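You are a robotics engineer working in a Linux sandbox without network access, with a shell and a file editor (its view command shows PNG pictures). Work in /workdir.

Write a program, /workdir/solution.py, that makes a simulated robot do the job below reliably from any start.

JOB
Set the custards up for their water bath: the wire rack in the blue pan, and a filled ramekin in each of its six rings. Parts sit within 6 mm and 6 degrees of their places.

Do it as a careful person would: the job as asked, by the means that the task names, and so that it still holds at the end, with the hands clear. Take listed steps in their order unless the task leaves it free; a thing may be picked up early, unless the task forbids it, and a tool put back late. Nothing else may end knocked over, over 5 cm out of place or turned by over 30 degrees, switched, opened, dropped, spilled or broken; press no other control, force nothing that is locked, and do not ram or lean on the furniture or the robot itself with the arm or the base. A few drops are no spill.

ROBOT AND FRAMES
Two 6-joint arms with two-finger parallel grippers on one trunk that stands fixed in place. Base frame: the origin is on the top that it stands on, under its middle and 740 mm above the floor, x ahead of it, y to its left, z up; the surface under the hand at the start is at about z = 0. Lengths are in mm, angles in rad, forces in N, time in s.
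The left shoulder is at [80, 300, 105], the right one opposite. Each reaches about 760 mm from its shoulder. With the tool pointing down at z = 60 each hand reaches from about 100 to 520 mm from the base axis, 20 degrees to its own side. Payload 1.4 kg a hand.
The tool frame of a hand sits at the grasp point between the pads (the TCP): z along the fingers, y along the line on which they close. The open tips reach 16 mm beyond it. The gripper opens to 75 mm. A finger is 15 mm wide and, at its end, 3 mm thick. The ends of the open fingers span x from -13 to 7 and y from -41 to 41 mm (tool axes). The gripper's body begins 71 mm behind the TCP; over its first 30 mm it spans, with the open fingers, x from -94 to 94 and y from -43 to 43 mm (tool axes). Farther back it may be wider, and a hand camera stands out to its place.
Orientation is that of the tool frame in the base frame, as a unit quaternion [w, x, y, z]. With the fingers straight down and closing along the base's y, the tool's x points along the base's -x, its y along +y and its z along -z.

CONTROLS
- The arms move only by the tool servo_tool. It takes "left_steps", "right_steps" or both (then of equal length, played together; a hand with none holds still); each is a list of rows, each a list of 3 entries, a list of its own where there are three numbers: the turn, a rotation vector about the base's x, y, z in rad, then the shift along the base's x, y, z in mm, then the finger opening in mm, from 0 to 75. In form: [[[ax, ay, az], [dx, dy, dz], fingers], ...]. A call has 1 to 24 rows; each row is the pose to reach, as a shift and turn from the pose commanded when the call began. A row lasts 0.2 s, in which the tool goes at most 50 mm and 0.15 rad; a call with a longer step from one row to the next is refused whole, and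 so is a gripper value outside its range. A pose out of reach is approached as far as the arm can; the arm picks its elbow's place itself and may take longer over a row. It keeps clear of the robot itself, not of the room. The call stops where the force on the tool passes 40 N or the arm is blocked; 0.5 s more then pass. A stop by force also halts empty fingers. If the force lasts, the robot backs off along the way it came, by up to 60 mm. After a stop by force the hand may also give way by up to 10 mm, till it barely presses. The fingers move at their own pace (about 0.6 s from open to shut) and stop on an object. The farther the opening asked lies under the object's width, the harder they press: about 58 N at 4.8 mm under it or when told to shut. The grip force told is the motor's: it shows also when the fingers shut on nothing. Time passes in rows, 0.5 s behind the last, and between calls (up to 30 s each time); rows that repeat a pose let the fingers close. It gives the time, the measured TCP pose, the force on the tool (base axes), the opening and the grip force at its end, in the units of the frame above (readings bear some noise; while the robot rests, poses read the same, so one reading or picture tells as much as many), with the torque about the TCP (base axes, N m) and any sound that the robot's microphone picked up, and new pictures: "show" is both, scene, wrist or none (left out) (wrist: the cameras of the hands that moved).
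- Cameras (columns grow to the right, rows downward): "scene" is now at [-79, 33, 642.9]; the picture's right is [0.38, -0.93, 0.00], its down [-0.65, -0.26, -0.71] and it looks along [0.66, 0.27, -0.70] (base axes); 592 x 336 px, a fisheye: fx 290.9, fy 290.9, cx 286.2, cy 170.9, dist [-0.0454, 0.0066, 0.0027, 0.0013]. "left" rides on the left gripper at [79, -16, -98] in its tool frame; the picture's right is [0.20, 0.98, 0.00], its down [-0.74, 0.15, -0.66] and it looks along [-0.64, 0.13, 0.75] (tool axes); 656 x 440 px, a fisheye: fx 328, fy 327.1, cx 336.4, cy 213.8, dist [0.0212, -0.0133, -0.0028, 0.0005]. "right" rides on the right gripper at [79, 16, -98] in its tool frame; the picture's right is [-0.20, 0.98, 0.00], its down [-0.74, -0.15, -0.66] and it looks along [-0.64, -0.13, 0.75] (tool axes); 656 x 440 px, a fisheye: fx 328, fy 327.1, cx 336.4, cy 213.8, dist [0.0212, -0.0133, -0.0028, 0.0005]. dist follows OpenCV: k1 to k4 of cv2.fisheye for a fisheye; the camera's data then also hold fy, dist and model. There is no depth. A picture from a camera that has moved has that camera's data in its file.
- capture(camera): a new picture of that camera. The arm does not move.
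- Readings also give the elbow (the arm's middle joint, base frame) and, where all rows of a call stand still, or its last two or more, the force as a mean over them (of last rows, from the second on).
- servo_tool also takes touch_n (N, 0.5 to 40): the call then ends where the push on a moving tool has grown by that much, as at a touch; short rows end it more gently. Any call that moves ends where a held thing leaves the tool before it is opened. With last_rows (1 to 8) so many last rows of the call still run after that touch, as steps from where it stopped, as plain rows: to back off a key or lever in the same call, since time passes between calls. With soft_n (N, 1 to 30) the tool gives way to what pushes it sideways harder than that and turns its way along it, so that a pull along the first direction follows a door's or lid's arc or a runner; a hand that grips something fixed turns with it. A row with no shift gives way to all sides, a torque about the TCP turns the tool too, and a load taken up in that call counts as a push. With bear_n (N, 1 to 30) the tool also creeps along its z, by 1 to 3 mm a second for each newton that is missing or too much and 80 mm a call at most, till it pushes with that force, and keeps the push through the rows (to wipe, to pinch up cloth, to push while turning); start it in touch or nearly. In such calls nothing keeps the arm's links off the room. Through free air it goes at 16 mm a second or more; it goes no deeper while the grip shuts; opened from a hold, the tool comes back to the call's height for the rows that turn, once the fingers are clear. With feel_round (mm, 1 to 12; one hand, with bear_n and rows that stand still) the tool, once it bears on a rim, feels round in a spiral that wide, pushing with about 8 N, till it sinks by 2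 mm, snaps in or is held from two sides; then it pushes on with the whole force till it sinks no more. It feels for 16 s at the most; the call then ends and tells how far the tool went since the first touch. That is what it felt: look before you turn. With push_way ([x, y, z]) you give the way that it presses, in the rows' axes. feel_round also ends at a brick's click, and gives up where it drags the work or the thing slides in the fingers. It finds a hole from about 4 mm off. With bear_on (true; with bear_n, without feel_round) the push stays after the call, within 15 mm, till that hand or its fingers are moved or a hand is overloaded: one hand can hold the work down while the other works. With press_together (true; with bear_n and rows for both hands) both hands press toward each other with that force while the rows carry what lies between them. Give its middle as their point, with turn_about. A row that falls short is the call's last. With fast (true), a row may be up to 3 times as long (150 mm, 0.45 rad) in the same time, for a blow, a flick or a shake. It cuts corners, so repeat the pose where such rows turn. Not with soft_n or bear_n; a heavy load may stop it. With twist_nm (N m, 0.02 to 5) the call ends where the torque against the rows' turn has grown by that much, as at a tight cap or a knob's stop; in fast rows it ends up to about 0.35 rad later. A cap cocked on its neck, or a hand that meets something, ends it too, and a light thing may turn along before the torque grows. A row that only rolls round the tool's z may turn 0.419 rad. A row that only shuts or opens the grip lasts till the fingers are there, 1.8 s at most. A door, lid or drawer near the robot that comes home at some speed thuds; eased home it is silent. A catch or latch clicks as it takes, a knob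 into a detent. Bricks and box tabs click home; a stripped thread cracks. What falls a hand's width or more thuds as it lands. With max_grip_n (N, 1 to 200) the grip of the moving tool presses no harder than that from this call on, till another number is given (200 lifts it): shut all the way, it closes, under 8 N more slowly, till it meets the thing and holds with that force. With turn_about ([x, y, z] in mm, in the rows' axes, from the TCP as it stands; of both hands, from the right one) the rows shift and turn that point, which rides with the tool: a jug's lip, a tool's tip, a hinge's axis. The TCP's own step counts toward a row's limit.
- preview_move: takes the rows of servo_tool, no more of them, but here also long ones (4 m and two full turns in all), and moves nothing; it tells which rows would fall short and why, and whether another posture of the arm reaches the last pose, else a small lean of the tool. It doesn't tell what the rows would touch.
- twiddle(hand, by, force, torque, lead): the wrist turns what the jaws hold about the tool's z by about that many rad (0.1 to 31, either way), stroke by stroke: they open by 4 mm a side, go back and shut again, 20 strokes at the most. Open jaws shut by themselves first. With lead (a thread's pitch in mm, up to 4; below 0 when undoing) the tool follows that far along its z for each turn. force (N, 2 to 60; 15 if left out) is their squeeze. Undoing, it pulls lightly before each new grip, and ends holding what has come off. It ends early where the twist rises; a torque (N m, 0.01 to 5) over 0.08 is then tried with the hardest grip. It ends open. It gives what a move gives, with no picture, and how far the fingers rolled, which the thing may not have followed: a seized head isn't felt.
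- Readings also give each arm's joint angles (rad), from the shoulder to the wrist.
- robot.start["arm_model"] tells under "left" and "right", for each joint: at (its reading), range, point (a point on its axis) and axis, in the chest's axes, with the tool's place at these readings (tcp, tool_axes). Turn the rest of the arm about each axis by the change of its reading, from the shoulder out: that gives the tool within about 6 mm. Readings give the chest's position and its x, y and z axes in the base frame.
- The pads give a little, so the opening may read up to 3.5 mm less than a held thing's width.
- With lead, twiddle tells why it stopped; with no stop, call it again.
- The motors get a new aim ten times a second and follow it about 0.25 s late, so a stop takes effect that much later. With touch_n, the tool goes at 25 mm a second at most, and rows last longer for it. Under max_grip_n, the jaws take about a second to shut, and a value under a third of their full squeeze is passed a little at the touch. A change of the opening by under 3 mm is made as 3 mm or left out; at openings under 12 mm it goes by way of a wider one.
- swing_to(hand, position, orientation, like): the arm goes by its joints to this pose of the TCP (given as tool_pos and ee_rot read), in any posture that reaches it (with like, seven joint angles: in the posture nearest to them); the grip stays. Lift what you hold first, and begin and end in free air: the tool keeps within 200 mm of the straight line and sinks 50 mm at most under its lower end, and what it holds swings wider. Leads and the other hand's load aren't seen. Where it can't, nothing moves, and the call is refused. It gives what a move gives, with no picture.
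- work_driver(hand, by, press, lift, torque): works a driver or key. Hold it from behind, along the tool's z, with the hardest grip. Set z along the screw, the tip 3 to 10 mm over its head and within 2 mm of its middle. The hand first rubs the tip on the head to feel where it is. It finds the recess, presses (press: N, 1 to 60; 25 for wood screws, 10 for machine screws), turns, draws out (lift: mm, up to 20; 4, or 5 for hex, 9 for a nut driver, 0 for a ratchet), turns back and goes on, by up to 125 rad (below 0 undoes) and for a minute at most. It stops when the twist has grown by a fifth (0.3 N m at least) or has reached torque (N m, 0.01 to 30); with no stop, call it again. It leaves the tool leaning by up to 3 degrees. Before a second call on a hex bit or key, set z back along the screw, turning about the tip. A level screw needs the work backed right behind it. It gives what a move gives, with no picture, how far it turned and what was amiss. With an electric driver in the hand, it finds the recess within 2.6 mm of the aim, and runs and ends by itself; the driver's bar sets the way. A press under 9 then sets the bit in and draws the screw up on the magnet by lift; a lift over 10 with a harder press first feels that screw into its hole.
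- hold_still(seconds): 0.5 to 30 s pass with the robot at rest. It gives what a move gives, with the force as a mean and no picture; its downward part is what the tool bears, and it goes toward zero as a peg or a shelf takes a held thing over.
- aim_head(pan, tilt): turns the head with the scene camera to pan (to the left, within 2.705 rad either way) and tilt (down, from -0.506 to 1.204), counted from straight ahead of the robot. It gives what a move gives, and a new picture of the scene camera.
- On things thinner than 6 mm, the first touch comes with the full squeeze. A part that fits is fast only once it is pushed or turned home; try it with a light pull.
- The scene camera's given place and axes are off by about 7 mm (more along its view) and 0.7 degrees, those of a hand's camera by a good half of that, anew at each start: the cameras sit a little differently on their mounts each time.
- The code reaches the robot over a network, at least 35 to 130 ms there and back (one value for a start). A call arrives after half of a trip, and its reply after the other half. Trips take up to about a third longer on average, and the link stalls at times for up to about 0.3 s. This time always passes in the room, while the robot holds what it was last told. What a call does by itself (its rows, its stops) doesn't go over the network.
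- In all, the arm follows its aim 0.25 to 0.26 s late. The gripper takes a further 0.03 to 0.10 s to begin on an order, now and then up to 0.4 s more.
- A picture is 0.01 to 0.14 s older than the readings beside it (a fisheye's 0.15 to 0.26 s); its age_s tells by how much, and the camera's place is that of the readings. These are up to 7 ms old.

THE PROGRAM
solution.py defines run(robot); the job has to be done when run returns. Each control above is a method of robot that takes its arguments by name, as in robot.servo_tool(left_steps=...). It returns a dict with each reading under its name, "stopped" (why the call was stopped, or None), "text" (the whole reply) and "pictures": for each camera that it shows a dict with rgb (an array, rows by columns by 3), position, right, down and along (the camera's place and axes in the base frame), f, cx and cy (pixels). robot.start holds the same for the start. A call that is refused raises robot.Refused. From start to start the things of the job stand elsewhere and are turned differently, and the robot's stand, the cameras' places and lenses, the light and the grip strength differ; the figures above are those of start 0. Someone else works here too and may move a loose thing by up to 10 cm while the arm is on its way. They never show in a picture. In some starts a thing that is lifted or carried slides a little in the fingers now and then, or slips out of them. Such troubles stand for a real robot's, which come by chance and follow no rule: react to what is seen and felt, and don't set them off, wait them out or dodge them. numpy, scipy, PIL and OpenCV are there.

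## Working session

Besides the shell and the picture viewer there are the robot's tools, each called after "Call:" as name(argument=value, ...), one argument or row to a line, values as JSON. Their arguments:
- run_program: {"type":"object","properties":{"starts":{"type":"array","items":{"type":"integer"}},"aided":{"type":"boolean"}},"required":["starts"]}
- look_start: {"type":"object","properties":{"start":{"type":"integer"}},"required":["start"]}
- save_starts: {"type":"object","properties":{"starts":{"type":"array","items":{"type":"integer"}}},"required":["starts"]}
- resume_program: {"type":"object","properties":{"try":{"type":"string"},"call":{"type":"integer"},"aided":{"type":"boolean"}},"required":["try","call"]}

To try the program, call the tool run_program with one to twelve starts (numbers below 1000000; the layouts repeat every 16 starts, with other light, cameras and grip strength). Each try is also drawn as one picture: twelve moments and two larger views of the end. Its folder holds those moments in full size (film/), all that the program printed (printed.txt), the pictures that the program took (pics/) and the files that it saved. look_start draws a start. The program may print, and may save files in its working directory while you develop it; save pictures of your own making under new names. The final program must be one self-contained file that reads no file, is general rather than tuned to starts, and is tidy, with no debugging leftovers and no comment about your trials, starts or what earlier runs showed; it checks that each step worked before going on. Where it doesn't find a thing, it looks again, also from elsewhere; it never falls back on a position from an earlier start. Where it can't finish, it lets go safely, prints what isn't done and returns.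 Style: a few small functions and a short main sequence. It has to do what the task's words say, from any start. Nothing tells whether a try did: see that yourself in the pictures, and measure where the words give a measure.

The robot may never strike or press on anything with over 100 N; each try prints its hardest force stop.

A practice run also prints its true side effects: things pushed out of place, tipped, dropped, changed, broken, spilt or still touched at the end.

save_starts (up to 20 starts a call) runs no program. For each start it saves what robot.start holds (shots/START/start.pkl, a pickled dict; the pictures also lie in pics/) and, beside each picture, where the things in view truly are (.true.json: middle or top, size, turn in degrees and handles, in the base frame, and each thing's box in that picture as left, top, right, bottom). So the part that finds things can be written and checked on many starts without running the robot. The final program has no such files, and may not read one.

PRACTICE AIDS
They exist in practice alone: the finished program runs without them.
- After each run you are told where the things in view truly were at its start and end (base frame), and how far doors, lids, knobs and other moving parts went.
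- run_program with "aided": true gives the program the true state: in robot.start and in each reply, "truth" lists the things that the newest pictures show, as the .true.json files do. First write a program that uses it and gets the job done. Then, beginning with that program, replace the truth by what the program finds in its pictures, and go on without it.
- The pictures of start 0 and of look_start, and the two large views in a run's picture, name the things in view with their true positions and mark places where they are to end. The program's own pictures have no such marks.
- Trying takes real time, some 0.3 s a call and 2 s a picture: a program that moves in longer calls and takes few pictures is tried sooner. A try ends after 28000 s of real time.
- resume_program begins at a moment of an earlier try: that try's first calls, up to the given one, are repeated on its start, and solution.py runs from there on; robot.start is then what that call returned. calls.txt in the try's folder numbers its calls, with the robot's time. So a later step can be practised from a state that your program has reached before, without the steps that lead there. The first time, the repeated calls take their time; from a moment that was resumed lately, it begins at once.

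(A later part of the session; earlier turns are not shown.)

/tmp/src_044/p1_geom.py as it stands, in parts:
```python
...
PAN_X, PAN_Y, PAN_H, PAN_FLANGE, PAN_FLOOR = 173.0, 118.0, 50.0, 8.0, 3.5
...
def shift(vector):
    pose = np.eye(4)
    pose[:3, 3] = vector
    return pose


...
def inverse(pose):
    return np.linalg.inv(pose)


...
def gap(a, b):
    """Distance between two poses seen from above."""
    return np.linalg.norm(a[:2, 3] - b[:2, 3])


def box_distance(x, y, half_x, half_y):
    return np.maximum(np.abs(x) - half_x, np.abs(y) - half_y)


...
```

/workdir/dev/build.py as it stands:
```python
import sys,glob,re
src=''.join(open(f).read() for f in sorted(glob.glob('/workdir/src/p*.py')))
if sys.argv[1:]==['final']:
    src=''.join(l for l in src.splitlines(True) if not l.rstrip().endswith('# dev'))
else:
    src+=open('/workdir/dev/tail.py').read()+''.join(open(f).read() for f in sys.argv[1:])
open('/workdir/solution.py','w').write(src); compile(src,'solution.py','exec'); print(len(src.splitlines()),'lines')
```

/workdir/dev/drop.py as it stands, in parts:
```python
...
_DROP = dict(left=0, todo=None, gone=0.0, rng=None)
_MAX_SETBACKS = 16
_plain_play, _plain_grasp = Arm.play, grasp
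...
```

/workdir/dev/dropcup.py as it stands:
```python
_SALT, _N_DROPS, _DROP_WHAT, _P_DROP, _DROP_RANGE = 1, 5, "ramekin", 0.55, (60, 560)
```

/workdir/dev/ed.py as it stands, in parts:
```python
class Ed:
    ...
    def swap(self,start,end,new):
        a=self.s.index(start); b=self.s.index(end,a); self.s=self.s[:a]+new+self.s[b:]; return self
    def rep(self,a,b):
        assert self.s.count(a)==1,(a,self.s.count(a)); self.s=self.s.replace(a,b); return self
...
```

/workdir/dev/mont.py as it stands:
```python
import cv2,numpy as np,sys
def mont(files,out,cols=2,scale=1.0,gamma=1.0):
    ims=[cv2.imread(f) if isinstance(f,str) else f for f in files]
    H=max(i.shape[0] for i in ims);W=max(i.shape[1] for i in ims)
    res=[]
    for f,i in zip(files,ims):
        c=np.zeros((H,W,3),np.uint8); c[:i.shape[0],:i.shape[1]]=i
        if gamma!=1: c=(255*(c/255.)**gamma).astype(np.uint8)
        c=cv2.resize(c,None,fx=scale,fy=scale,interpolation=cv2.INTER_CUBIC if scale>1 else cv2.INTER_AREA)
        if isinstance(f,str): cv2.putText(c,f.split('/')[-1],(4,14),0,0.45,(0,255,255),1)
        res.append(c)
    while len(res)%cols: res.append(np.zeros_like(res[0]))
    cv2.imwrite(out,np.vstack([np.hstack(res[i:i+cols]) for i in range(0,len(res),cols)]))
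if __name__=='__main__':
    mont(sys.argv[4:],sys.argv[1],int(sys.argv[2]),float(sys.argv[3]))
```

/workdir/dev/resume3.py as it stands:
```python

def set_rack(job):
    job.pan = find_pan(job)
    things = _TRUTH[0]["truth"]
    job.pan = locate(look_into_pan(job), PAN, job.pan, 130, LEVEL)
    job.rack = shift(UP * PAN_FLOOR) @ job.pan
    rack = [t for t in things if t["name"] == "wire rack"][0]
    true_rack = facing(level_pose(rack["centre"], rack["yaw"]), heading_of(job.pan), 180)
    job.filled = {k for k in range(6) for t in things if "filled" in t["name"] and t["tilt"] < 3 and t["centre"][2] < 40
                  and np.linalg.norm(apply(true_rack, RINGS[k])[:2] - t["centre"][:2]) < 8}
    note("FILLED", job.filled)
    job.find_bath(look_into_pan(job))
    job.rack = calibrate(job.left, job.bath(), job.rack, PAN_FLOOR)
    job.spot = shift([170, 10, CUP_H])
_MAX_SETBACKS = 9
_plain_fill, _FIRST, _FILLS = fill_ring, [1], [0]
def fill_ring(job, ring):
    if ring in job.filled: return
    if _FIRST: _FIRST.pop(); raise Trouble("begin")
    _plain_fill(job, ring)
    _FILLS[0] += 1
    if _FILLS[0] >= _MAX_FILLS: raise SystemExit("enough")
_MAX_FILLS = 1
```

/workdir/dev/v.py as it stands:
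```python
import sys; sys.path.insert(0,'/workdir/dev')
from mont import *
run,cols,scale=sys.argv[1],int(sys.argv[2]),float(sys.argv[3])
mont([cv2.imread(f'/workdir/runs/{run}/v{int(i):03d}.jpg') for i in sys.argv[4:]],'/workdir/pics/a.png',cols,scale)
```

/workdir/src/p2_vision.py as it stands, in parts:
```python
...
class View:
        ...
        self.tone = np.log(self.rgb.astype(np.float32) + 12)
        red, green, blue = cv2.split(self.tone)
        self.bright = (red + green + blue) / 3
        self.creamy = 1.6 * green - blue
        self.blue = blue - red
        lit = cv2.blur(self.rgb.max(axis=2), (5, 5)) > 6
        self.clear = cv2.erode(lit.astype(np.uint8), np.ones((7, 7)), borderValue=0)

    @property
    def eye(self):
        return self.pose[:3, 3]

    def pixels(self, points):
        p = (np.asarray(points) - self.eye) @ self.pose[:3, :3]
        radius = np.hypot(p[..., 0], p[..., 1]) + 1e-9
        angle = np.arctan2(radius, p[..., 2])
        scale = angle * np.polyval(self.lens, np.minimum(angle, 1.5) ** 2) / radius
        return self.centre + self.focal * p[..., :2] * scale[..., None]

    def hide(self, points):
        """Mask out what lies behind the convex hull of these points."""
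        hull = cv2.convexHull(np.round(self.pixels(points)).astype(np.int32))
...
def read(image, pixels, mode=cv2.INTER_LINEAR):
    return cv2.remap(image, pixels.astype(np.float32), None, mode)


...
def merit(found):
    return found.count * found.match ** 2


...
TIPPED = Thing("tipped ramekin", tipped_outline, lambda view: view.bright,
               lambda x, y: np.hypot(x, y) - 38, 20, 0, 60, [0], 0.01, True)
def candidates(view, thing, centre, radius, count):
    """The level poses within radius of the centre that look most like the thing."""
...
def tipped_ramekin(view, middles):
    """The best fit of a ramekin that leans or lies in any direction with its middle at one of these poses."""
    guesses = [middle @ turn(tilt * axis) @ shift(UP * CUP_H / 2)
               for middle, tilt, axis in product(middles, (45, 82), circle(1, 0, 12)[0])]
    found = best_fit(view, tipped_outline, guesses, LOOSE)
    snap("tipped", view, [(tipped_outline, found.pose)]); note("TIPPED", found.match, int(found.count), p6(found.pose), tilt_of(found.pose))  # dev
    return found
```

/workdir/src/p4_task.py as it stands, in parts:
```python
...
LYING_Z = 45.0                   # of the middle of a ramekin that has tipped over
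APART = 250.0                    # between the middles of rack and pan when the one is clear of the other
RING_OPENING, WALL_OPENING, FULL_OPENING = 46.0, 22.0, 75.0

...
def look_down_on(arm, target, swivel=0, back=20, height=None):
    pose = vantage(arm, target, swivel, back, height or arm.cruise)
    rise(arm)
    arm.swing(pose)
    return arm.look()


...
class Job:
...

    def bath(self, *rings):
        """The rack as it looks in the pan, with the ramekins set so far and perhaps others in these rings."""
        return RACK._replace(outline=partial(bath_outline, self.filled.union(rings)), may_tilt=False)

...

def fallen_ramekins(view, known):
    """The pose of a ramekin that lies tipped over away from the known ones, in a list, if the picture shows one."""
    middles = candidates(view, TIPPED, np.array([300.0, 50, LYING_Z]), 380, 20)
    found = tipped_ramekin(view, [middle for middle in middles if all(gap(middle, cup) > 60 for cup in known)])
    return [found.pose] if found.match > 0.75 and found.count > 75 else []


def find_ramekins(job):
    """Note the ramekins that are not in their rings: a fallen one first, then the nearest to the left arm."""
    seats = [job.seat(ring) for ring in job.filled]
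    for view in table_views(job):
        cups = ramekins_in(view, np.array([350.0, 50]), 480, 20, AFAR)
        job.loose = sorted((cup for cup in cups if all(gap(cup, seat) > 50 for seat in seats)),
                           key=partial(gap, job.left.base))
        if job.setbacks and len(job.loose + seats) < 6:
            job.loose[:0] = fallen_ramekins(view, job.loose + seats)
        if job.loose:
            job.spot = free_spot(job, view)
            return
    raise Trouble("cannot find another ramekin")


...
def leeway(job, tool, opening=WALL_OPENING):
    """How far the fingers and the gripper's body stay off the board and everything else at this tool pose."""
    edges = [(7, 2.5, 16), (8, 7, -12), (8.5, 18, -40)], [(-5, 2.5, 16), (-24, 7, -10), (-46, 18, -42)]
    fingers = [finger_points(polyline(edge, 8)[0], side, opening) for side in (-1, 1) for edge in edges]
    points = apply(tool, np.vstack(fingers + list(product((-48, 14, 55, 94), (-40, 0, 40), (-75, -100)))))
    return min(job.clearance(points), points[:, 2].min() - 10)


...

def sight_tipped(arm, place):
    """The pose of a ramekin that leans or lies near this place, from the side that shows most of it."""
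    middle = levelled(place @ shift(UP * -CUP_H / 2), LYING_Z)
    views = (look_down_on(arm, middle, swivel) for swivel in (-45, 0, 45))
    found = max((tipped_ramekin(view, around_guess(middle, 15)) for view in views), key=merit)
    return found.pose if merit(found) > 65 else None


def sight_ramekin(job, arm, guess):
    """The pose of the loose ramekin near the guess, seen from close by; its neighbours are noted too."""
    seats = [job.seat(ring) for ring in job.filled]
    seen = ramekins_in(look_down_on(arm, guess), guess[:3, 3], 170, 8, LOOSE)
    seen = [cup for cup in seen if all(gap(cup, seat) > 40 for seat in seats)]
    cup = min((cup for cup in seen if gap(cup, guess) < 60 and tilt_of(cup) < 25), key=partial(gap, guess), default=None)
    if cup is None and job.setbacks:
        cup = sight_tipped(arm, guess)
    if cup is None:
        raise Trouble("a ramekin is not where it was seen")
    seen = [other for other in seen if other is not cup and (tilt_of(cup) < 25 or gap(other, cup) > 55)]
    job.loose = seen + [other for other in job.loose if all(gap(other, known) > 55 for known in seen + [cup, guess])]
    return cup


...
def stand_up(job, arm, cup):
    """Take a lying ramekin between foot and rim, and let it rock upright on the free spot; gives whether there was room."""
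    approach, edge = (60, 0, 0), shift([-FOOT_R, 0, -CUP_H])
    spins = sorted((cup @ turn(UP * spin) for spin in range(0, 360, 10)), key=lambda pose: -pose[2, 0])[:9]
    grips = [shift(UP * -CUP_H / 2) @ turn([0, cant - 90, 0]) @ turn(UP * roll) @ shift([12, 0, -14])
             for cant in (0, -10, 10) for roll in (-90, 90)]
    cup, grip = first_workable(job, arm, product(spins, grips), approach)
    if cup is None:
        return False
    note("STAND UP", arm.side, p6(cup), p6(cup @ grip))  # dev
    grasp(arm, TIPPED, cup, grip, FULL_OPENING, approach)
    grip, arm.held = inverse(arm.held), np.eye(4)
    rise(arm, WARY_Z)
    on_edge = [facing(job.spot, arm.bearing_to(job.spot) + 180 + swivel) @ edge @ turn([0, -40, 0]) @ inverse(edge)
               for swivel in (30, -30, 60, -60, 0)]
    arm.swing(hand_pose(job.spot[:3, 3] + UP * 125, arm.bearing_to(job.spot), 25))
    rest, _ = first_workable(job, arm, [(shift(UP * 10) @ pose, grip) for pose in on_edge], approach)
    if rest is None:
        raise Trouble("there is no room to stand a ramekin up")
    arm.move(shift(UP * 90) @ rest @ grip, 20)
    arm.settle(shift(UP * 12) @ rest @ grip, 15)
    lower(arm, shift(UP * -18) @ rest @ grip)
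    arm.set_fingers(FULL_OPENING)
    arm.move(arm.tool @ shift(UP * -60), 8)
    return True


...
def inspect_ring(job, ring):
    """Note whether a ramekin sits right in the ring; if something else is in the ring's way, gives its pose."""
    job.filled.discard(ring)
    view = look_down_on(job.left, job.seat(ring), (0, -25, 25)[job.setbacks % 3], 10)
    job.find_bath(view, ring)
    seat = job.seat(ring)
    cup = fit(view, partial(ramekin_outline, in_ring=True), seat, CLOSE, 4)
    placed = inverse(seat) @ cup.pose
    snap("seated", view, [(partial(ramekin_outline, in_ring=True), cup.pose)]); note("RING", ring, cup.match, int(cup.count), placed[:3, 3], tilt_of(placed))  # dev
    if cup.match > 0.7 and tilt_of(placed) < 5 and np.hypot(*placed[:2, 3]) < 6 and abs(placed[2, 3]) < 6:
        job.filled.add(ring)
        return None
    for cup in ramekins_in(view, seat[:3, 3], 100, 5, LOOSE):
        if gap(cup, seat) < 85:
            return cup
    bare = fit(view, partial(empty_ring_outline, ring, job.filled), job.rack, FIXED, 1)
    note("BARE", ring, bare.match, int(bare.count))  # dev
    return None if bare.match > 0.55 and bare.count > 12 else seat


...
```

View /workdir/runs/045_start131/film.png

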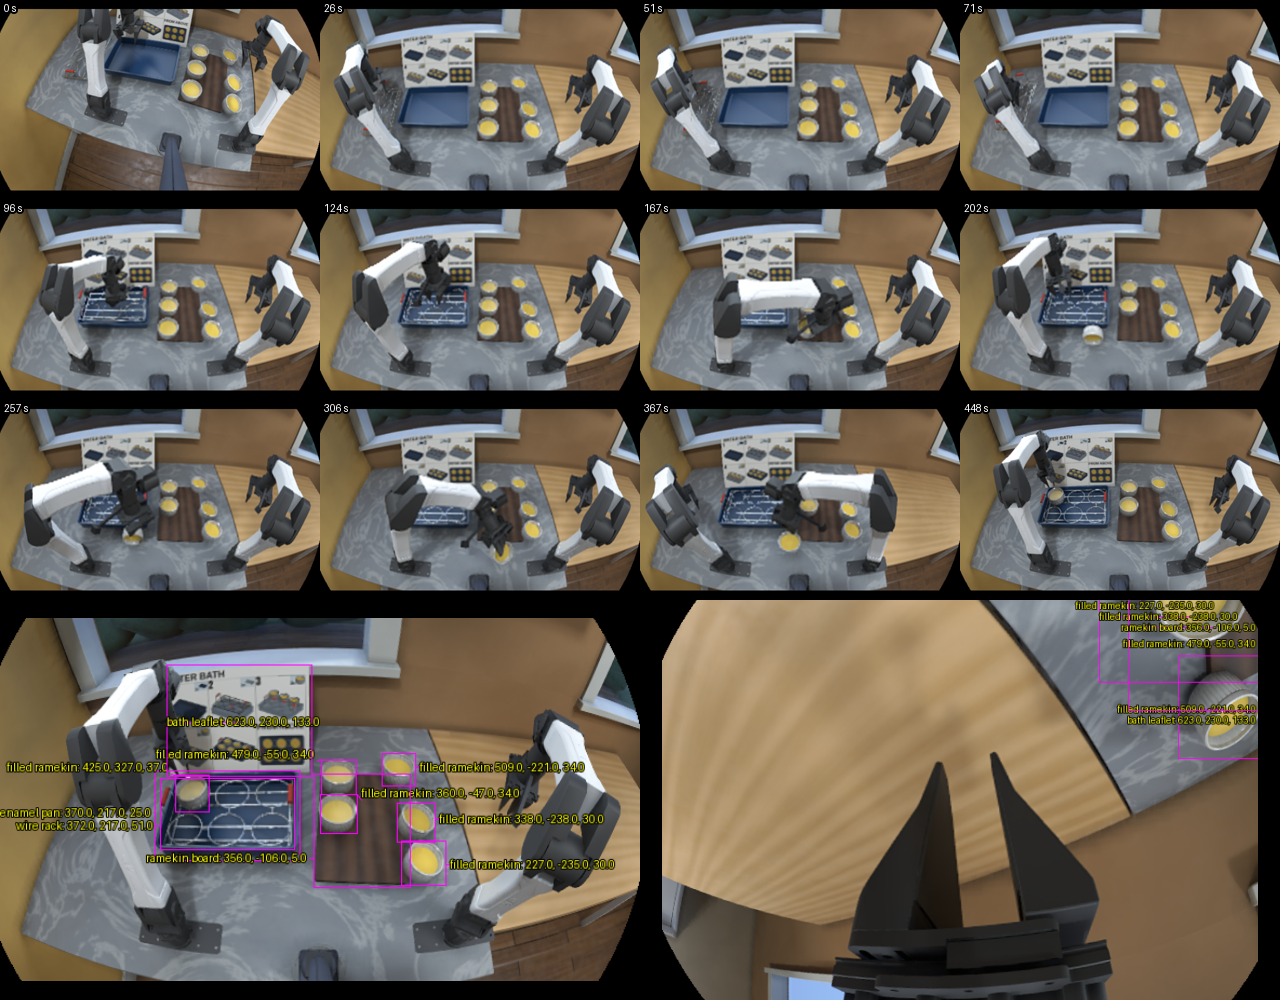

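Call:
resume_program(
  try="043_start125",
  call=117,
  aided=true,
)

```text
start 125: the program crashed; ended at 418 s after 119 calls; force stops 0; side effects: none; picture: runs/046_start125/film.png
truly, at the start (base frame, mm): enamel pan middle [368.0, 230.0, 25.0], turned -90.0 degrees; wire rack middle [371.0, 572.0, 47.0], turned -2.0 degrees; filled ramekin middle [155.0, -164.0, 24.0], turned 94.0 degrees; filled ramekin middle [388.0, -151.0, 34.0], turned -70.0 degrees; filled ramekin middle [519.0, -218.0, 32.0], turned -81.0 degrees; filled ramekin middle [259.0, -16.0, 34.0], turned 34.0 degrees; filled ramekin middle [394.0, -32.0, 34.0], turned -1.0 degrees; filled ramekin middle [513.0, -38.0, 34.0], turned 22.0 degrees; bath leaflet middle [599.0, 234.0, 133.0], turned -91.0 degrees; ramekin board middle [391.0, -92.0, 5.0], turned -93.0 degrees
truly, at the end (base frame, mm): enamel pan middle [368.0, 230.0, 25.0], turned -90.0 degrees; wire rack middle [366.0, 228.0, 51.0], turned -90.0 degrees; filled ramekin middle [155.0, -164.0, 24.0], turned 94.0 degrees; filled ramekin middle [388.0, -151.0, 34.0], turned -70.0 degrees; filled ramekin middle [519.0, -218.0, 32.0], turned -81.0 degrees; filled ramekin middle [420.0, 336.0, 37.0], turned -69.0 degrees; filled ramekin middle [394.0, -32.0, 34.0], turned -1.0 degrees; filled ramekin middle [513.0, -38.0, 34.0], turned 22.0 degrees; bath leaflet middle [599.0, 234.0, 133.0], turned -91.0 degrees; ramekin board middle [391.0, -92.0, 5.0], turned -93.0 degrees
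Setback: begin
Setback: a ramekin had tipped over and was stood up
enough
```

Call:
resume_program(
  try="043_start122",
  call=107,
  aided=true,
)

```text
start 122: the program crashed; ended at 444 s after 132 calls; force stops 0; side effects: none; picture: runs/047_start122/film.png
truly, at the start (base frame, mm): enamel pan middle [373.0, 244.0, 25.0], turned -95.0 degrees; wire rack middle [340.0, 570.0, 47.0], turned -8.0 degrees; filled ramekin middle [163.0, -135.0, 32.0], turned 86.0 degrees; filled ramekin middle [340.0, -150.0, 34.0], turned -64.0 degrees; filled ramekin middle [499.0, -212.0, 30.0], turned 144.0 degrees; filled ramekin middle [140.0, 11.0, 30.0], turned 41.0 degrees; filled ramekin middle [335.0, -31.0, 34.0], turned 5.0 degrees; filled ramekin middle [524.0, -53.0, 30.0], turned 150.0 degrees; bath leaflet middle [623.0, 230.0, 133.0], turned -90.0 degrees; ramekin board middle [338.0, -90.0, 5.0], turned -87.0 degrees
truly, at the end (base frame, mm): enamel pan middle [373.0, 244.0, 25.0], turned -95.0 degrees; wire rack middle [375.0, 243.0, 51.0], turned -95.0 degrees; filled ramekin middle [163.0, -135.0, 32.0], turned 86.0 degrees; filled ramekin middle [340.0, -150.0, 34.0], turned -64.0 degrees; filled ramekin middle [499.0, -212.0, 30.0], turned 144.0 degrees; filled ramekin middle [162.0, 130.0, 24.0], turned 70.0 degrees; filled ramekin middle [440.0, 345.0, 37.0], turned 136.0 degrees; filled ramekin middle [524.0, -53.0, 30.0], turned 150.0 degrees; bath leaflet middle [623.0, 230.0, 133.0], turned -90.0 degrees; ramekin board middle [338.0, -90.0, 5.0], turned -87.0 degrees
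Setback: begin
Setback: a ramekin had tipped over and was stood up
Setback: cannot see the ramekin
enough
```

Call:
resume_program(
  try="043_start129",
  call=108,
  aided=true,
)

```text
start 129: the program crashed; ended at 312 s after 82 calls; force stops 0; side effects: none; picture: runs/048_start129/film.png
truly, at the start (base frame, mm): enamel pan middle [376.0, 221.0, 25.0], turned -89.0 degrees; wire rack middle [354.0, 580.0, 47.0], turned -5.0 degrees; filled ramekin middle [211.0, -231.0, 24.0], turned -176.0 degrees; filled ramekin middle [345.0, -165.0, 34.0], turned -75.0 degrees; filled ramekin middle [537.0, -241.0, 29.0], turned 157.0 degrees; filled ramekin middle [178.0, 101.0, 24.0], turned 7.0 degrees; filled ramekin middle [361.0, -47.0, 34.0], turned -6.0 degrees; filled ramekin middle [479.0, -64.0, 34.0], turned 17.0 degrees; ramekin board middle [353.0, -106.0, 5.0], turned -98.0 degrees; bath leaflet middle [623.0, 230.0, 133.0], turned -90.0 degrees
truly, at the end (base frame, mm): enamel pan middle [376.0, 221.0, 25.0], turned -89.0 degrees; wire rack middle [375.0, 220.0, 51.0], turned -89.0 degrees; filled ramekin middle [211.0, -231.0, 24.0], turned -176.0 degrees; filled ramekin middle [345.0, -165.0, 34.0], turned -75.0 degrees; filled ramekin middle [537.0, -241.0, 29.0], turned 157.0 degrees; filled ramekin middle [426.0, 329.0, 37.0], turned 34.0 degrees; filled ramekin middle [361.0, -47.0, 34.0], turned -6.0 degrees; filled ramekin middle [479.0, -64.0, 34.0], turned 17.0 degrees; bath leaflet middle [623.0, 230.0, 133.0], turned -90.0 degrees; ramekin board middle [353.0, -106.0, 5.0], turned -98.0 degrees
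Setback: begin
enough
```

Call:
resume_program(
  try="043_start127",
  call=166,
  aided=true,
)

```text
start 127: the program crashed; ended at 580 s after 163 calls; force stops 0; side effects: none; picture: runs/049_start127/film.png
truly, at the start (base frame, mm): enamel pan middle [377.0, 248.0, 25.0], turned -92.0 degrees; wire rack middle [370.0, 565.0, 47.0], turned 2.0 degrees; filled ramekin middle [228.0, -181.0, 34.0], turned -84.0 degrees; filled ramekin middle [383.0, -180.0, 34.0], turned -66.0 degrees; filled ramekin middle [530.0, -181.0, 31.0], turned -84.0 degrees; filled ramekin middle [123.0, -24.0, 24.0], turned 88.0 degrees; filled ramekin middle [333.0, -49.0, 34.0], turned 8.0 degrees; filled ramekin middle [451.0, -36.0, 34.0], turned 31.0 degrees; ramekin board middle [340.0, -108.0, 5.0], turned -84.0 degrees; bath leaflet middle [627.0, 219.0, 133.0], turned -89.0 degrees
truly, at the end (base frame, mm): enamel pan middle [377.0, 248.0, 25.0], turned -92.0 degrees; wire rack middle [377.0, 247.0, 51.0], turned -92.0 degrees; filled ramekin middle [432.0, 246.0, 37.0], turned 60.0 degrees; filled ramekin middle [383.0, -180.0, 34.0], turned -66.0 degrees; filled ramekin middle [530.0, -181.0, 31.0], turned -84.0 degrees; filled ramekin middle [435.0, 354.0, 37.0], turned -96.0 degrees; filled ramekin middle [284.0, 33.0, 40.0], turned 5.0 degrees; filled ramekin middle [451.0, -36.0, 34.0], turned 31.0 degrees; bath leaflet middle [627.0, 219.0, 133.0], turned -89.0 degrees; ramekin board middle [340.0, -108.0, 5.0], turned -84.0 degrees
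Setback: begin
Setback: a ramekin is not where it was seen
Setback: the hand cannot get at the tipped ramekin
enough
```

```bash
cd /workdir; for r in 047_start122 049_start127 048_start129; do echo == $r; grep -v "cup?\|pinch\|CREPT" runs/$r/log.txt | sed -n '/SETBACK.*begin/,$p' | grep -v "^    \." | cut -c1-160 | head -60; done
```

```text
== 047_start122
SETBACK 214.6 begin
  snap 6 rack
rack 0.87 258 [376.  245.7   3.6   0.1  -0.5 -95.3] d [ 0.2 -0.1 -0.  -0.1  0.6  0.2]
  snap 7 seated
RING 0 0.41 74 [-0.3  1.3  4. ] 0.14
  snap 8 cups
BARE 0 0.83 38
  snap 9 cups
  snap 10 tipped
TIPPED 0.95 89 [365.4 272.8  61.3  32.5  22.2  -8.1] 43.43
FILL 0 [365.4 272.8  61.3  32.5  22.2  -8.1]
  snap 11 cups
  snap 12 tipped
TIPPED 0.69 65 [390.1 281.4  51.3  47.1  -4.6  -8.6] 55.66
  snap 13 tipped
TIPPED 0.89 84 [336.7 259.9  58.4  47.1  31.5 -43. ] 81.54
  snap 14 tipped
TIPPED 0.74 69 [338.5 254.8  67.1  47.3  28.7 -35.8] 74.81
STAND UP left [ 336.7  259.9   58.4   47.1   31.5 -158.8] [307.9 255.7  68.2   8.    3.1 123.4]
  snap 15 tipped ramekin
tipped ramekin 0.83 70 [ 329.9  264.2   65.9   46.9   31.8 -157.4] d [ 0.2 -0.   0.4 -6.8  4.3  7.5]
   search tipped ramekin 0.68 54 -> 0.77 68
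  snap 16 tipped ramekin
tipped ramekin 0.68 54 [ 332.   263.    62.4   46.6   32.2 -158.4] d [-0.1  0.1  0.5  2.1 -1.2 -3.5]
SETBACK 322.0 a ramekin had tipped over and was stood up
  snap 17 rack
rack 0.93 136 [376.  244.2   3.4  -0.1  -0.2 -95.3] d [-0.3 -0.2 -0.  -0.  -1.4 -0.2]
  snap 18 seated
RING 0 0.29 52 [-0.7  0.8  1.7] 0.11
  snap 19 cups
BARE 0 0.81 39
  snap 20 cups
FILL 0 [129.7  66.5  54.    1.9   0.2  -0. ]
  snap 21 cups
   search ramekin 0.13 14 -> 0.18 18
  snap 22 ramekin
ramekin 0.13 14 [ 115.    57.4   53.4    1.3    0.8 -117.7] d [ -0.2   0.3   0.  -17.1 -10.8   2.6]
SETBACK 355.0 cannot see the ramekin
  snap 23 rack
rack 0.93 203 [375.8 244.9   3.5   0.1  -0.4 -95.3] d [ 0.2  0.2  0.  -0.2  0.7  0.2]
  snap 24 seated
RING 0 0.36 62 [ 4.3  2.8 -0.1] 0.29
  snap 25 cups
BARE 0 0.82 40
  snap 26 cups
FILL 0 [343.9 -37.5  55.1  -3.    1.    0. ]
  snap 27 cups
  snap 28 ramekin
ramekin 1.0 125 [337.6 -31.   62.4   0.3   0.6 -35.3] d [-0.  -0.1  0.   1.5  2.  -0.7]
  snap 29 ramekin
ramekin 1.0 109 [337.  -31.7  62.9   0.1   0.8 -35.3] d [-0.1 -0.2  0.  -0.6 -0.8  0.4]
  snap 30 ramekin
ramekin 1.0 99 [335.5 -28.9  79.9  -0.3  -2.4 -35.2] d [ 2.  -1.  -0.1 -0.6 -0.2 -0.4]
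  snap 31 ramekin
ramekin 0.97 96 [279.6  35.1 157.3   0.   -0.4 -50.2] d [ 0.3 -0.6 -0.  -0.1 -0.2 -0.2]
  snap 32 ramekin
ramekin 0.92 91 [345.3 334.7 159.6  -0.6   0.1   6.7] d [-0.  -0.3  0.  -0.2 -0.  -0.2]
  snap 33 rack
rack 0.93 203 [376.1 243.6   2.3   0.2  -0.2 -95.4] d [-0.2  0.1 -0.1  0.2 -1.3 -1.2]
  snap 34 ramekin
== 049_start127
SETBACK 290.4 begin
  snap 6 rack
rack 0.91 210 [376.7 246.5   3.5  -0.2   0.  -93.3] d [ 0.2 -0.3 -0.1 -0.   0.1 -0.1]
  snap 7 seated
RING 1 0.29 51 [ 0.7  5.1 -1.3] 0.24
  snap 8 cups
BARE 1 0.87 39
  snap 9 cups
  snap 10 tipped
TIPPED 0.91 95 [434.2 247.8  64.2  37.9 -10.    9.9] 43.12
FILL 1 [434.2 247.8  64.2  37.9 -10.    9.9]
  snap 11 cups
  snap 12 tipped
TIPPED 0.83 78 [438.5 271.8  92.1  46.2  -2.3  10. ] 53.86
  snap 13 tipped
TIPPED 0.71 95 [440.3 238.3  56.4  29.2 -14.5  13. ] 34.72
  snap 14 tipped
TIPPED 0.79 74 [434.9 237.1  72.6  55.3  -2.7   7.1] 75.0
SETBACK 346.8 a ramekin is not where it was seen
  snap 15 rack
rack 0.89 225 [375.8 246.    3.3   0.    0.1 -93.4] d [-0.   0.2 -0.1 -0.9 -0.6 -0.2]
  snap 16 seated
RING 1 0.32 57 [-1.1 -4.6  9.3] 0.45
  snap 17 cups
BARE 1 0.89 42
  snap 18 cups
  snap 19 tipped
TIPPED 0.81 112 [280.1  18.5  45.8 -16.1 -54.1 -11.2] 79.78
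FILL 1 [280.1  18.5  45.8 -16.1 -54.1 -11.2]
  snap 20 cups
  snap 21 tipped
TIPPED 0.95 83 [283.4   8.7  44.   -1.9 -57.   -2. ] 84.81
  snap 22 tipped
TIPPED 0.9 83 [282.1   9.9  45.2  -0.1 -57.   -2.9] 84.53
  snap 23 tipped
TIPPED 0.94 88 [279.6   9.2  46.4  -2.1 -56.3  -2.4] 79.45
STAND UP left [279.6   9.2  46.4  -2.1 -56.3  79.5] [269.   36.3  56.   -1.9 -10.4 177.6]
   search tipped ramekin 0.77 65 -> 0.96 90
  snap 24 tipped ramekin
tipped ramekin 0.96 90 [278.7   6.1  50.5  -5.9 -54.2  83.8] d [-7.3 -1.  -3.7 -0.9 -3.   4.1]
   search tipped ramekin 0.53 43 -> 0.73 59
  snap 25 tipped ramekin
tipped ramekin 0.73 59 [281.8   7.   45.4  -1.4 -56.6  67.5] d [ 8.9  2.   4.2  3.1  0.8 -5.1]
SETBACK 426.3 the hand cannot get at the tipped ramekin
  snap 26 rack
rack 0.87 222 [376.8 248.1   3.6  -0.1   0.  -93.2] d [ 0.  -0.2  0.2  1.   2.1  0.3]
  snap 27 seated
RING 1 0.25 45 [0.9 1.  4.9] 0.04
  snap 28 cups
BARE 1 0.87 41
  snap 29 cups
  snap 30 tipped
TIPPED 0.82 113 [280.1  18.5  46.2 -16.1 -54.  -11.1] 79.43
RELAY right [ 230.6 -178.1   53.5   -0.1    0.7    0. ] [155.  55.  49.   0.   0.   0.]
  snap 31 cups
  snap 32 ramekin
ramekin 0.99 121 [ 228.9 -175.3   59.4   -1.8   -0.7   35.4] d [ 0.4  0.4  0.  -2.2  3.5  0.7]
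  snap 33 ramekin
ramekin 0.98 101 [ 227.7 -175.9   59.6   -1.7   -1.    35.4] d [ 0.3  0.1  0.  -1.2 -0.6  0.2]
  snap 34 ramekin
== 048_start129
SETBACK 197.3 begin
  snap 6 rack
rack 0.94 343 [376.3 222.2   2.8  -0.1  -0.3 -88.6] d [ 0.3 -0.1  0.1  0.2  0.4 -1. ]
  snap 7 seated
RING 0 0.36 65 [-2.4  1.   4.9] 0.07
  snap 8 cups
BARE 0 0.87 39
  snap 9 cups
FILL 0 [214.8 134.8  53.9  -4.8 -10.3  -0.9]
  snap 10 cups
  snap 11 tipped
TIPPED 0.95 145 [206.6 145.8  61.3 -41.4  -1.1 -16.7] 46.33
  snap 12 tipped
TIPPED 0.95 143 [206.5 145.5  60.4 -41.7  -0.9  -0.2] 46.69
  snap 13 tipped
TIPPED 0.96 158 [206.5 146.9  59.7 -40.2   2.5  -5.4] 44.73
  snap 14 ramekin
ramekin 1.0 123 [207.6 145.   61.5 -40.5   0.6   1.8] d [ 1.  -0.3  1.7  1.1 -1.9  1.8]
  snap 15 ramekin
ramekin 0.97 97 [207.9 144.6  60.3 -41.4  -0.1   1.4] d [ 0.4 -1.2  0.7  0.2 -0.4 -1.2]
  snap 16 ramekin
ramekin 0.97 87 [204.7 145.8  75.5 -38.8   4.6   1.4] d [-0.9  0.3 -1.5  1.3  1.1 -0.8]
  snap 17 ramekin
ramekin 0.96 86 [237.7 114.4 130.5   1.2  -0.2 -45.6] d [-0.2  0.4  0.   0.1 -0.1 -0.3]
  snap 18 ramekin
ramekin 0.95 85 [337.4 323.7 159.9   0.   -0.2   4.9] d [-0.3 -0.   0.   0.2  0.3 -0.3]
  snap 19 rack
rack 0.93 316 [376.4 223.8   3.2  -0.1  -0.3 -88.6] d [ 0.1 -0.  -0.1  0.   1.6  0.3]
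  snap 20 ramekin
ramekin 1.0 90 [427.6 331.8 157.8   0.3   0.2   5.1] d [-0.2  0.1  0.  -0.1 -0.2  0.1]
  snap 21 rack
rack 0.91 190 [376.1 223.    3.6  -0.1  -0.4 -88.6] d [ 0.1  0.  -0.  -0.2 -0.8  0.5]
  snap 22 ramekin
ramekin 1.0 90 [427.5 332.3 105.9   0.1  -0.1   5.1] d [-0.1  0.1  0.  -0.1  0.  -0. ]
  snap 23 rack
rack 0.91 198 [376.7 221.4   3.4  -0.2  -0.4 -88.7] d [ 0.  -0.1 -0.   0.5 -1.6 -0.2]
  snap 24 ramekin
ramekin 1.0 90 [427.4 330.5  89.3  -0.   -0.2   4.9] d [ 0.   0.   0.   0.2  0.  -0.1]
  snap 25 rack
rack 0.92 194 [376.8 220.9   4.   -0.3  -0.4 -88.8] d [ 0.  -0.1 -0.2  0.2 -0.4  0.6]
OVER 1.72 [ 0.   0.1  0.  -0.7  0.1 -0.3]
  snap 26 rack
rack 0.92 340 [376.3 221.4   3.4  -0.2  -0.2 -88.7] d [-0.2  0.1  0.2 -0.5  0.4 -0.6]
  snap 27 seated
RING 0 0.78 131 [-1.6 -3.8  4.3] 2.3
```

```bash
cd /workdir; python3 dev/v.py 049_start127 3 0.7 10 19 21 23 24 25; cp pics/a.png pics/b.png;  python3 dev/v.py 047_start122 3 0.7 13 15 16 20 21 22; grep -v "cup?" runs/049_start127/log.txt | sed -n '/STAND UP/,/cannot get/p' | cut -c1-180
```

```text
STAND UP left [279.6   9.2  46.4  -2.1 -56.3  79.5] [269.   36.3  56.   -1.9 -10.4 177.6]
    . l t 414.7 n 4 at [257.4  43.7 151.6] miss [ 0.1  0.1  0.2 -0.1 -0.1  0.6] F [-1.4, 2.4, -2.1] w 74.9  
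    . l t 416.7 n 7 at [271.7  47.  114.7] miss [ 0.3 -0.4  0.2  0.6 -0.3 -0.2] F [2.0, -3.3, 0.5] w 74.9  
CREPT [-0.   0.  -0.   0.4 -0.3 -0.6]
   search tipped ramekin 0.77 65 -> 0.96 90
  snap 24 tipped ramekin
tipped ramekin 0.96 90 [278.7   6.1  50.5  -5.9 -54.2  83.8] d [-7.3 -1.  -3.7 -0.9 -3.   4.1]
    . l t 420.2 n 8 at [270.4  38.7  72.1] miss [ 0.4 -0.2  0.4  0.1  2.   9.9] F [1.1, -1.1, 7.8] w 74.9  
   search tipped ramekin 0.53 43 -> 0.73 59
  snap 25 tipped ramekin
tipped ramekin 0.73 59 [281.8   7.   45.4  -1.4 -56.6  67.5] d [ 8.9  2.   4.2  3.1  0.8 -5.1]
    . l t 423.6 n 7 at [273.3  36.   63.5] miss [-0.9 -1.7 -0.3  2.5  2.4  8. ] F [-3.6, 3.3, 8.3] w 74.9  
    . l t 424.9 n 4 at [273.3  36.2  62.7] miss [ 0.5 -0.3  0.4  1.6  1.8  4.5] F [-4.4, 4.6, 10.9] w 74.9  
    . l t 426.3 n 4 at [273.2  35.5  62.2] miss [ 0.3 -0.8  0.2  1.6  1.   4.4] F [-2.5, 2.7, 14.9] w 74.9  
SETBACK 426.3 the hand cannot get at the tipped ramekin
```

View /workdir/pics/b.png

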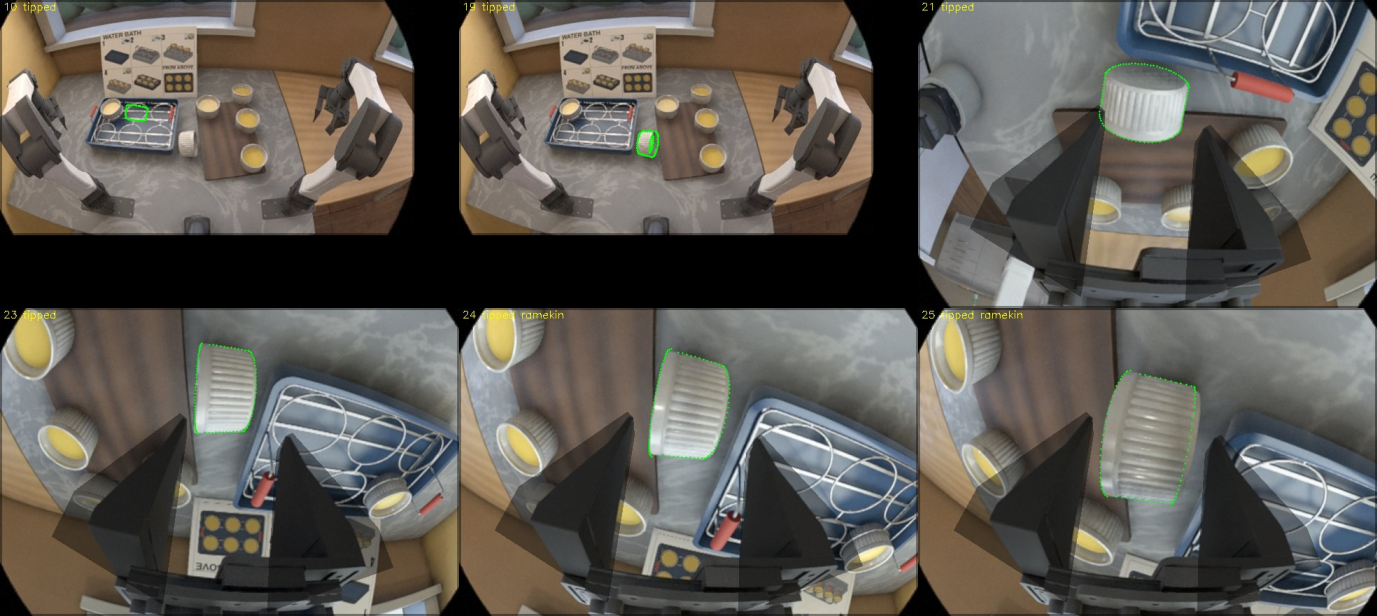

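View /workdir/pics/a.png

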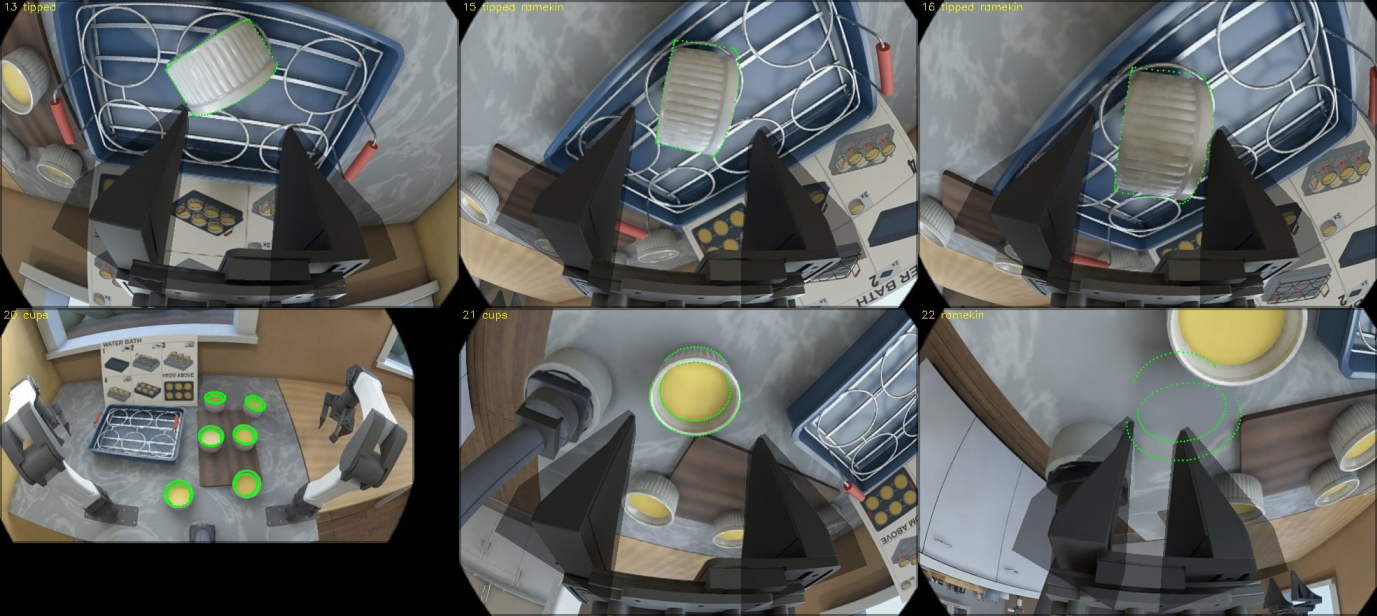

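```bash
cd /workdir; python3 - <<'E'
exec(open('/workdir/dev/ed.py').read())
with Ed('p4_task.py') as e:
    e.swap('def fallen_ramekins(','def find_ramekins','''def fallen_ramekins(job, view):
    """The pose of a ramekin that lies tipped over outside the pan, in a list, if the picture shows one."""
    middles = [middle for middle in candidates(view, TIPPED, np.array([300.0, 50, LYING_Z]), 380, 24)
               if box_distance(*(inverse(job.pan) @ middle)[:2, 3], PAN_X, PAN_Y) > 0
               and all(gap(middle, cup) > 60 for cup in job.loose)]
    found = tipped_ramekin(view, middles)
    return [found.pose] if found.match > 0.75 and found.count > 75 else []


''')
    e.rep('fallen_ramekins(view, job.loose + seats)','fallen_ramekins(job, view)')
    e.rep('RING_OPENING, WALL_OPENING, FULL_OPENING = 46.0, 22.0, 75.0','RING_OPENING, WALL_OPENING, WIDE_OPENING = 46.0, 22.0, 68.0')
    e.s=e.s.replace('FULL_OPENING','WIDE_OPENING')
    e.rep('leeway(job, stop, WIDE_OPENING) > 0','leeway(job, stop, WIDE_OPENING) > 3')
    e.rep('''@ shift([12, 0, -14])
             for cant in (0, -10, 10) for roll in (-90, 90)]''','''@ shift([12, 0, -back])
             for cant, back, roll in product((0, -10, 10), (14, 30), (-90, 90))]''')
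    e.rep('''def sight_tipped(arm, place):''','''def sight_tipped(job, arm, place):''')
    e.rep('look_down_on(arm, middle, swivel) for swivel','look_down_on(arm, middle, swivel + job.swerve) for swivel')
    e.rep('merit(found) > 65','merit(found) > 55')
    e.rep('sight_tipped(arm, guess)','sight_tipped(job, arm, guess)')
    e.rep('(0, -25, 25)[job.setbacks % 3], 10)','job.swerve, 10)')
    e.rep('''    def bath(self, *rings):''','''    @property
    def swerve(self):
        """By how much a look is turned, so that it comes from another side after a setback."""
        return (0, -25, 25)[self.setbacks % 3]

    def bath(self, *rings):''')
E
python3 dev/build.py dev/resume.py dev/resume3.py
```

```text
1435 lines
```

Call:
resume_program(
  try="043_start127",
  call=166,
  aided=true,
)

```text
start 127: the program crashed; ended at 476 s after 119 calls; force stops 0; side effects: none; picture: runs/050_start127/film.png
truly, at the start (base frame, mm): enamel pan middle [377.0, 248.0, 25.0], turned -92.0 degrees; wire rack middle [370.0, 565.0, 47.0], turned 2.0 degrees; filled ramekin middle [228.0, -181.0, 34.0], turned -84.0 degrees; filled ramekin middle [383.0, -180.0, 34.0], turned -66.0 degrees; filled ramekin middle [530.0, -181.0, 31.0], turned -84.0 degrees; filled ramekin middle [123.0, -24.0, 24.0], turned 88.0 degrees; filled ramekin middle [333.0, -49.0, 34.0], turned 8.0 degrees; filled ramekin middle [451.0, -36.0, 34.0], turned 31.0 degrees; ramekin board middle [340.0, -108.0, 5.0], turned -84.0 degrees; bath leaflet middle [627.0, 219.0, 133.0], turned -89.0 degrees
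truly, at the end (base frame, mm): enamel pan middle [377.0, 248.0, 25.0], turned -92.0 degrees; wire rack middle [377.0, 247.0, 51.0], turned -92.0 degrees; filled ramekin middle [228.0, -181.0, 34.0], turned -84.0 degrees; filled ramekin middle [383.0, -180.0, 34.0], turned -66.0 degrees; filled ramekin middle [530.0, -181.0, 31.0], turned -84.0 degrees; filled ramekin middle [435.0, 354.0, 37.0], turned -96.0 degrees; filled ramekin middle [432.0, 244.0, 37.0], turned 134.0 degrees; filled ramekin middle [451.0, -36.0, 34.0], turned 31.0 degrees; bath leaflet middle [627.0, 219.0, 133.0], turned -89.0 degrees; ramekin board middle [340.0, -108.0, 5.0], turned -84.0 degrees
Setback: begin
Setback: a ramekin had tipped over and was stood up
enough
```

Call:
resume_program(
  try="043_start122",
  call=107,
  aided=true,
)

```text
start 122: the program crashed; ended at 461 s after 144 calls; force stops 0; side effects: none; picture: runs/051_start122/film.png
truly, at the start (base frame, mm): enamel pan middle [373.0, 244.0, 25.0], turned -95.0 degrees; wire rack middle [340.0, 570.0, 47.0], turned -8.0 degrees; filled ramekin middle [163.0, -135.0, 32.0], turned 86.0 degrees; filled ramekin middle [340.0, -150.0, 34.0], turned -64.0 degrees; filled ramekin middle [499.0, -212.0, 30.0], turned 144.0 degrees; filled ramekin middle [140.0, 11.0, 30.0], turned 41.0 degrees; filled ramekin middle [335.0, -31.0, 34.0], turned 5.0 degrees; filled ramekin middle [524.0, -53.0, 30.0], turned 150.0 degrees; bath leaflet middle [623.0, 230.0, 133.0], turned -90.0 degrees; ramekin board middle [338.0, -90.0, 5.0], turned -87.0 degrees
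truly, at the end (base frame, mm): enamel pan middle [373.0, 244.0, 25.0], turned -95.0 degrees; wire rack middle [376.0, 243.0, 51.0], turned -95.0 degrees; filled ramekin middle [163.0, -135.0, 32.0], turned 86.0 degrees; filled ramekin middle [340.0, -150.0, 34.0], turned -64.0 degrees; filled ramekin middle [499.0, -212.0, 30.0], turned 144.0 degrees; filled ramekin middle [165.0, 123.0, 24.0], turned 54.0 degrees; filled ramekin middle [441.0, 346.0, 37.0], turned 137.0 degrees; filled ramekin middle [524.0, -53.0, 30.0], turned 150.0 degrees; bath leaflet middle [623.0, 230.0, 133.0], turned -90.0 degrees; ramekin board middle [338.0, -90.0, 5.0], turned -87.0 degrees
Setback: begin
Setback: a ramekin had tipped over and was stood up
Setback: cannot see the ramekin
enough
```

Call:
resume_program(
  try="043_start125",
  call=549,
  aided=true,
)

```text
start 125: the program crashed; ended at 1129 s after 119 calls; force stops 0; side effects: none; picture: runs/052_start125/film.png
truly, at the start (base frame, mm): enamel pan middle [368.0, 230.0, 25.0], turned -90.0 degrees; wire rack middle [371.0, 572.0, 47.0], turned -2.0 degrees; filled ramekin middle [155.0, -164.0, 24.0], turned 94.0 degrees; filled ramekin middle [388.0, -151.0, 34.0], turned -70.0 degrees; filled ramekin middle [519.0, -218.0, 32.0], turned -81.0 degrees; filled ramekin middle [259.0, -16.0, 34.0], turned 34.0 degrees; filled ramekin middle [394.0, -32.0, 34.0], turned -1.0 degrees; filled ramekin middle [513.0, -38.0, 34.0], turned 22.0 degrees; bath leaflet middle [599.0, 234.0, 133.0], turned -91.0 degrees; ramekin board middle [391.0, -92.0, 5.0], turned -93.0 degrees
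truly, at the end (base frame, mm): enamel pan middle [368.0, 230.0, 25.0], turned -90.0 degrees; wire rack middle [366.0, 228.0, 51.0], turned -90.0 degrees; filled ramekin middle [420.0, 228.0, 37.0], turned -154.0 degrees; filled ramekin middle [421.0, 120.0, 37.0], turned 82.0 degrees; filled ramekin middle [519.0, -218.0, 32.0], turned -81.0 degrees; filled ramekin middle [157.0, -68.0, 24.0], turned -55.0 degrees; filled ramekin middle [421.0, 334.0, 37.0], turned 96.0 degrees; filled ramekin middle [313.0, 337.0, 37.0], turned 177.0 degrees; bath leaflet middle [599.0, 234.0, 133.0], turned -91.0 degrees; ramekin board middle [391.0, -92.0, 5.0], turned -93.0 degrees
Setback: begin
Setback: a ramekin had tipped over and was stood up
enough
```

Call:
resume_program(
  try="043_start120",
  call=227,
  aided=true,
)

```text
start 120: the program crashed; ended at 545 s after 124 calls; force stops 0; side effects: none; picture: runs/053_start120/film.png
truly, at the start (base frame, mm): enamel pan middle [372.0, 227.0, 25.0], turned -89.0 degrees; wire rack middle [383.0, 575.0, 47.0], turned -1.0 degrees; filled ramekin middle [155.0, -192.0, 31.0], turned -168.0 degrees; filled ramekin middle [408.0, -235.0, 31.0], turned 175.0 degrees; filled ramekin middle [534.0, -227.0, 29.0], turned -128.0 degrees; filled ramekin middle [219.0, -52.0, 34.0], turned -21.0 degrees; filled ramekin middle [338.0, -52.0, 34.0], turned 2.0 degrees; filled ramekin middle [544.0, -68.0, 24.0], turned -13.0 degrees; bath leaflet middle [609.0, 232.0, 133.0], turned -88.0 degrees; ramekin board middle [338.0, -111.0, 5.0], turned -90.0 degrees
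truly, at the end (base frame, mm): enamel pan middle [372.0, 227.0, 25.0], turned -89.0 degrees; wire rack middle [371.0, 227.0, 51.0], turned -89.0 degrees; filled ramekin middle [426.0, 119.0, 37.0], turned -5.0 degrees; filled ramekin middle [408.0, -236.0, 31.0], turned 175.0 degrees; filled ramekin middle [534.0, -227.0, 29.0], turned -128.0 degrees; filled ramekin middle [425.0, 335.0, 37.0], turned 51.0 degrees; filled ramekin middle [425.0, 227.0, 37.0], turned 68.0 degrees; filled ramekin middle [544.0, -68.0, 24.0], turned -13.0 degrees; bath leaflet middle [609.0, 232.0, 133.0], turned -88.0 degrees; ramekin board middle [338.0, -111.0, 5.0], turned -90.0 degrees
Setback: begin
enough
```

```bash
cd /workdir; cp -r src /tmp/src_053; sed -i 's/= 1, 5, "ramekin"/= 2, 4, "ramekin"/' dev/dropcup.py; sed -i 's/_MAX_SETBACKS = 16/_MAX_SETBACKS = 14/' dev/drop.py; python3 dev/build.py dev/drop.py dev/dropcup.py
```

```text
1434 lines
```

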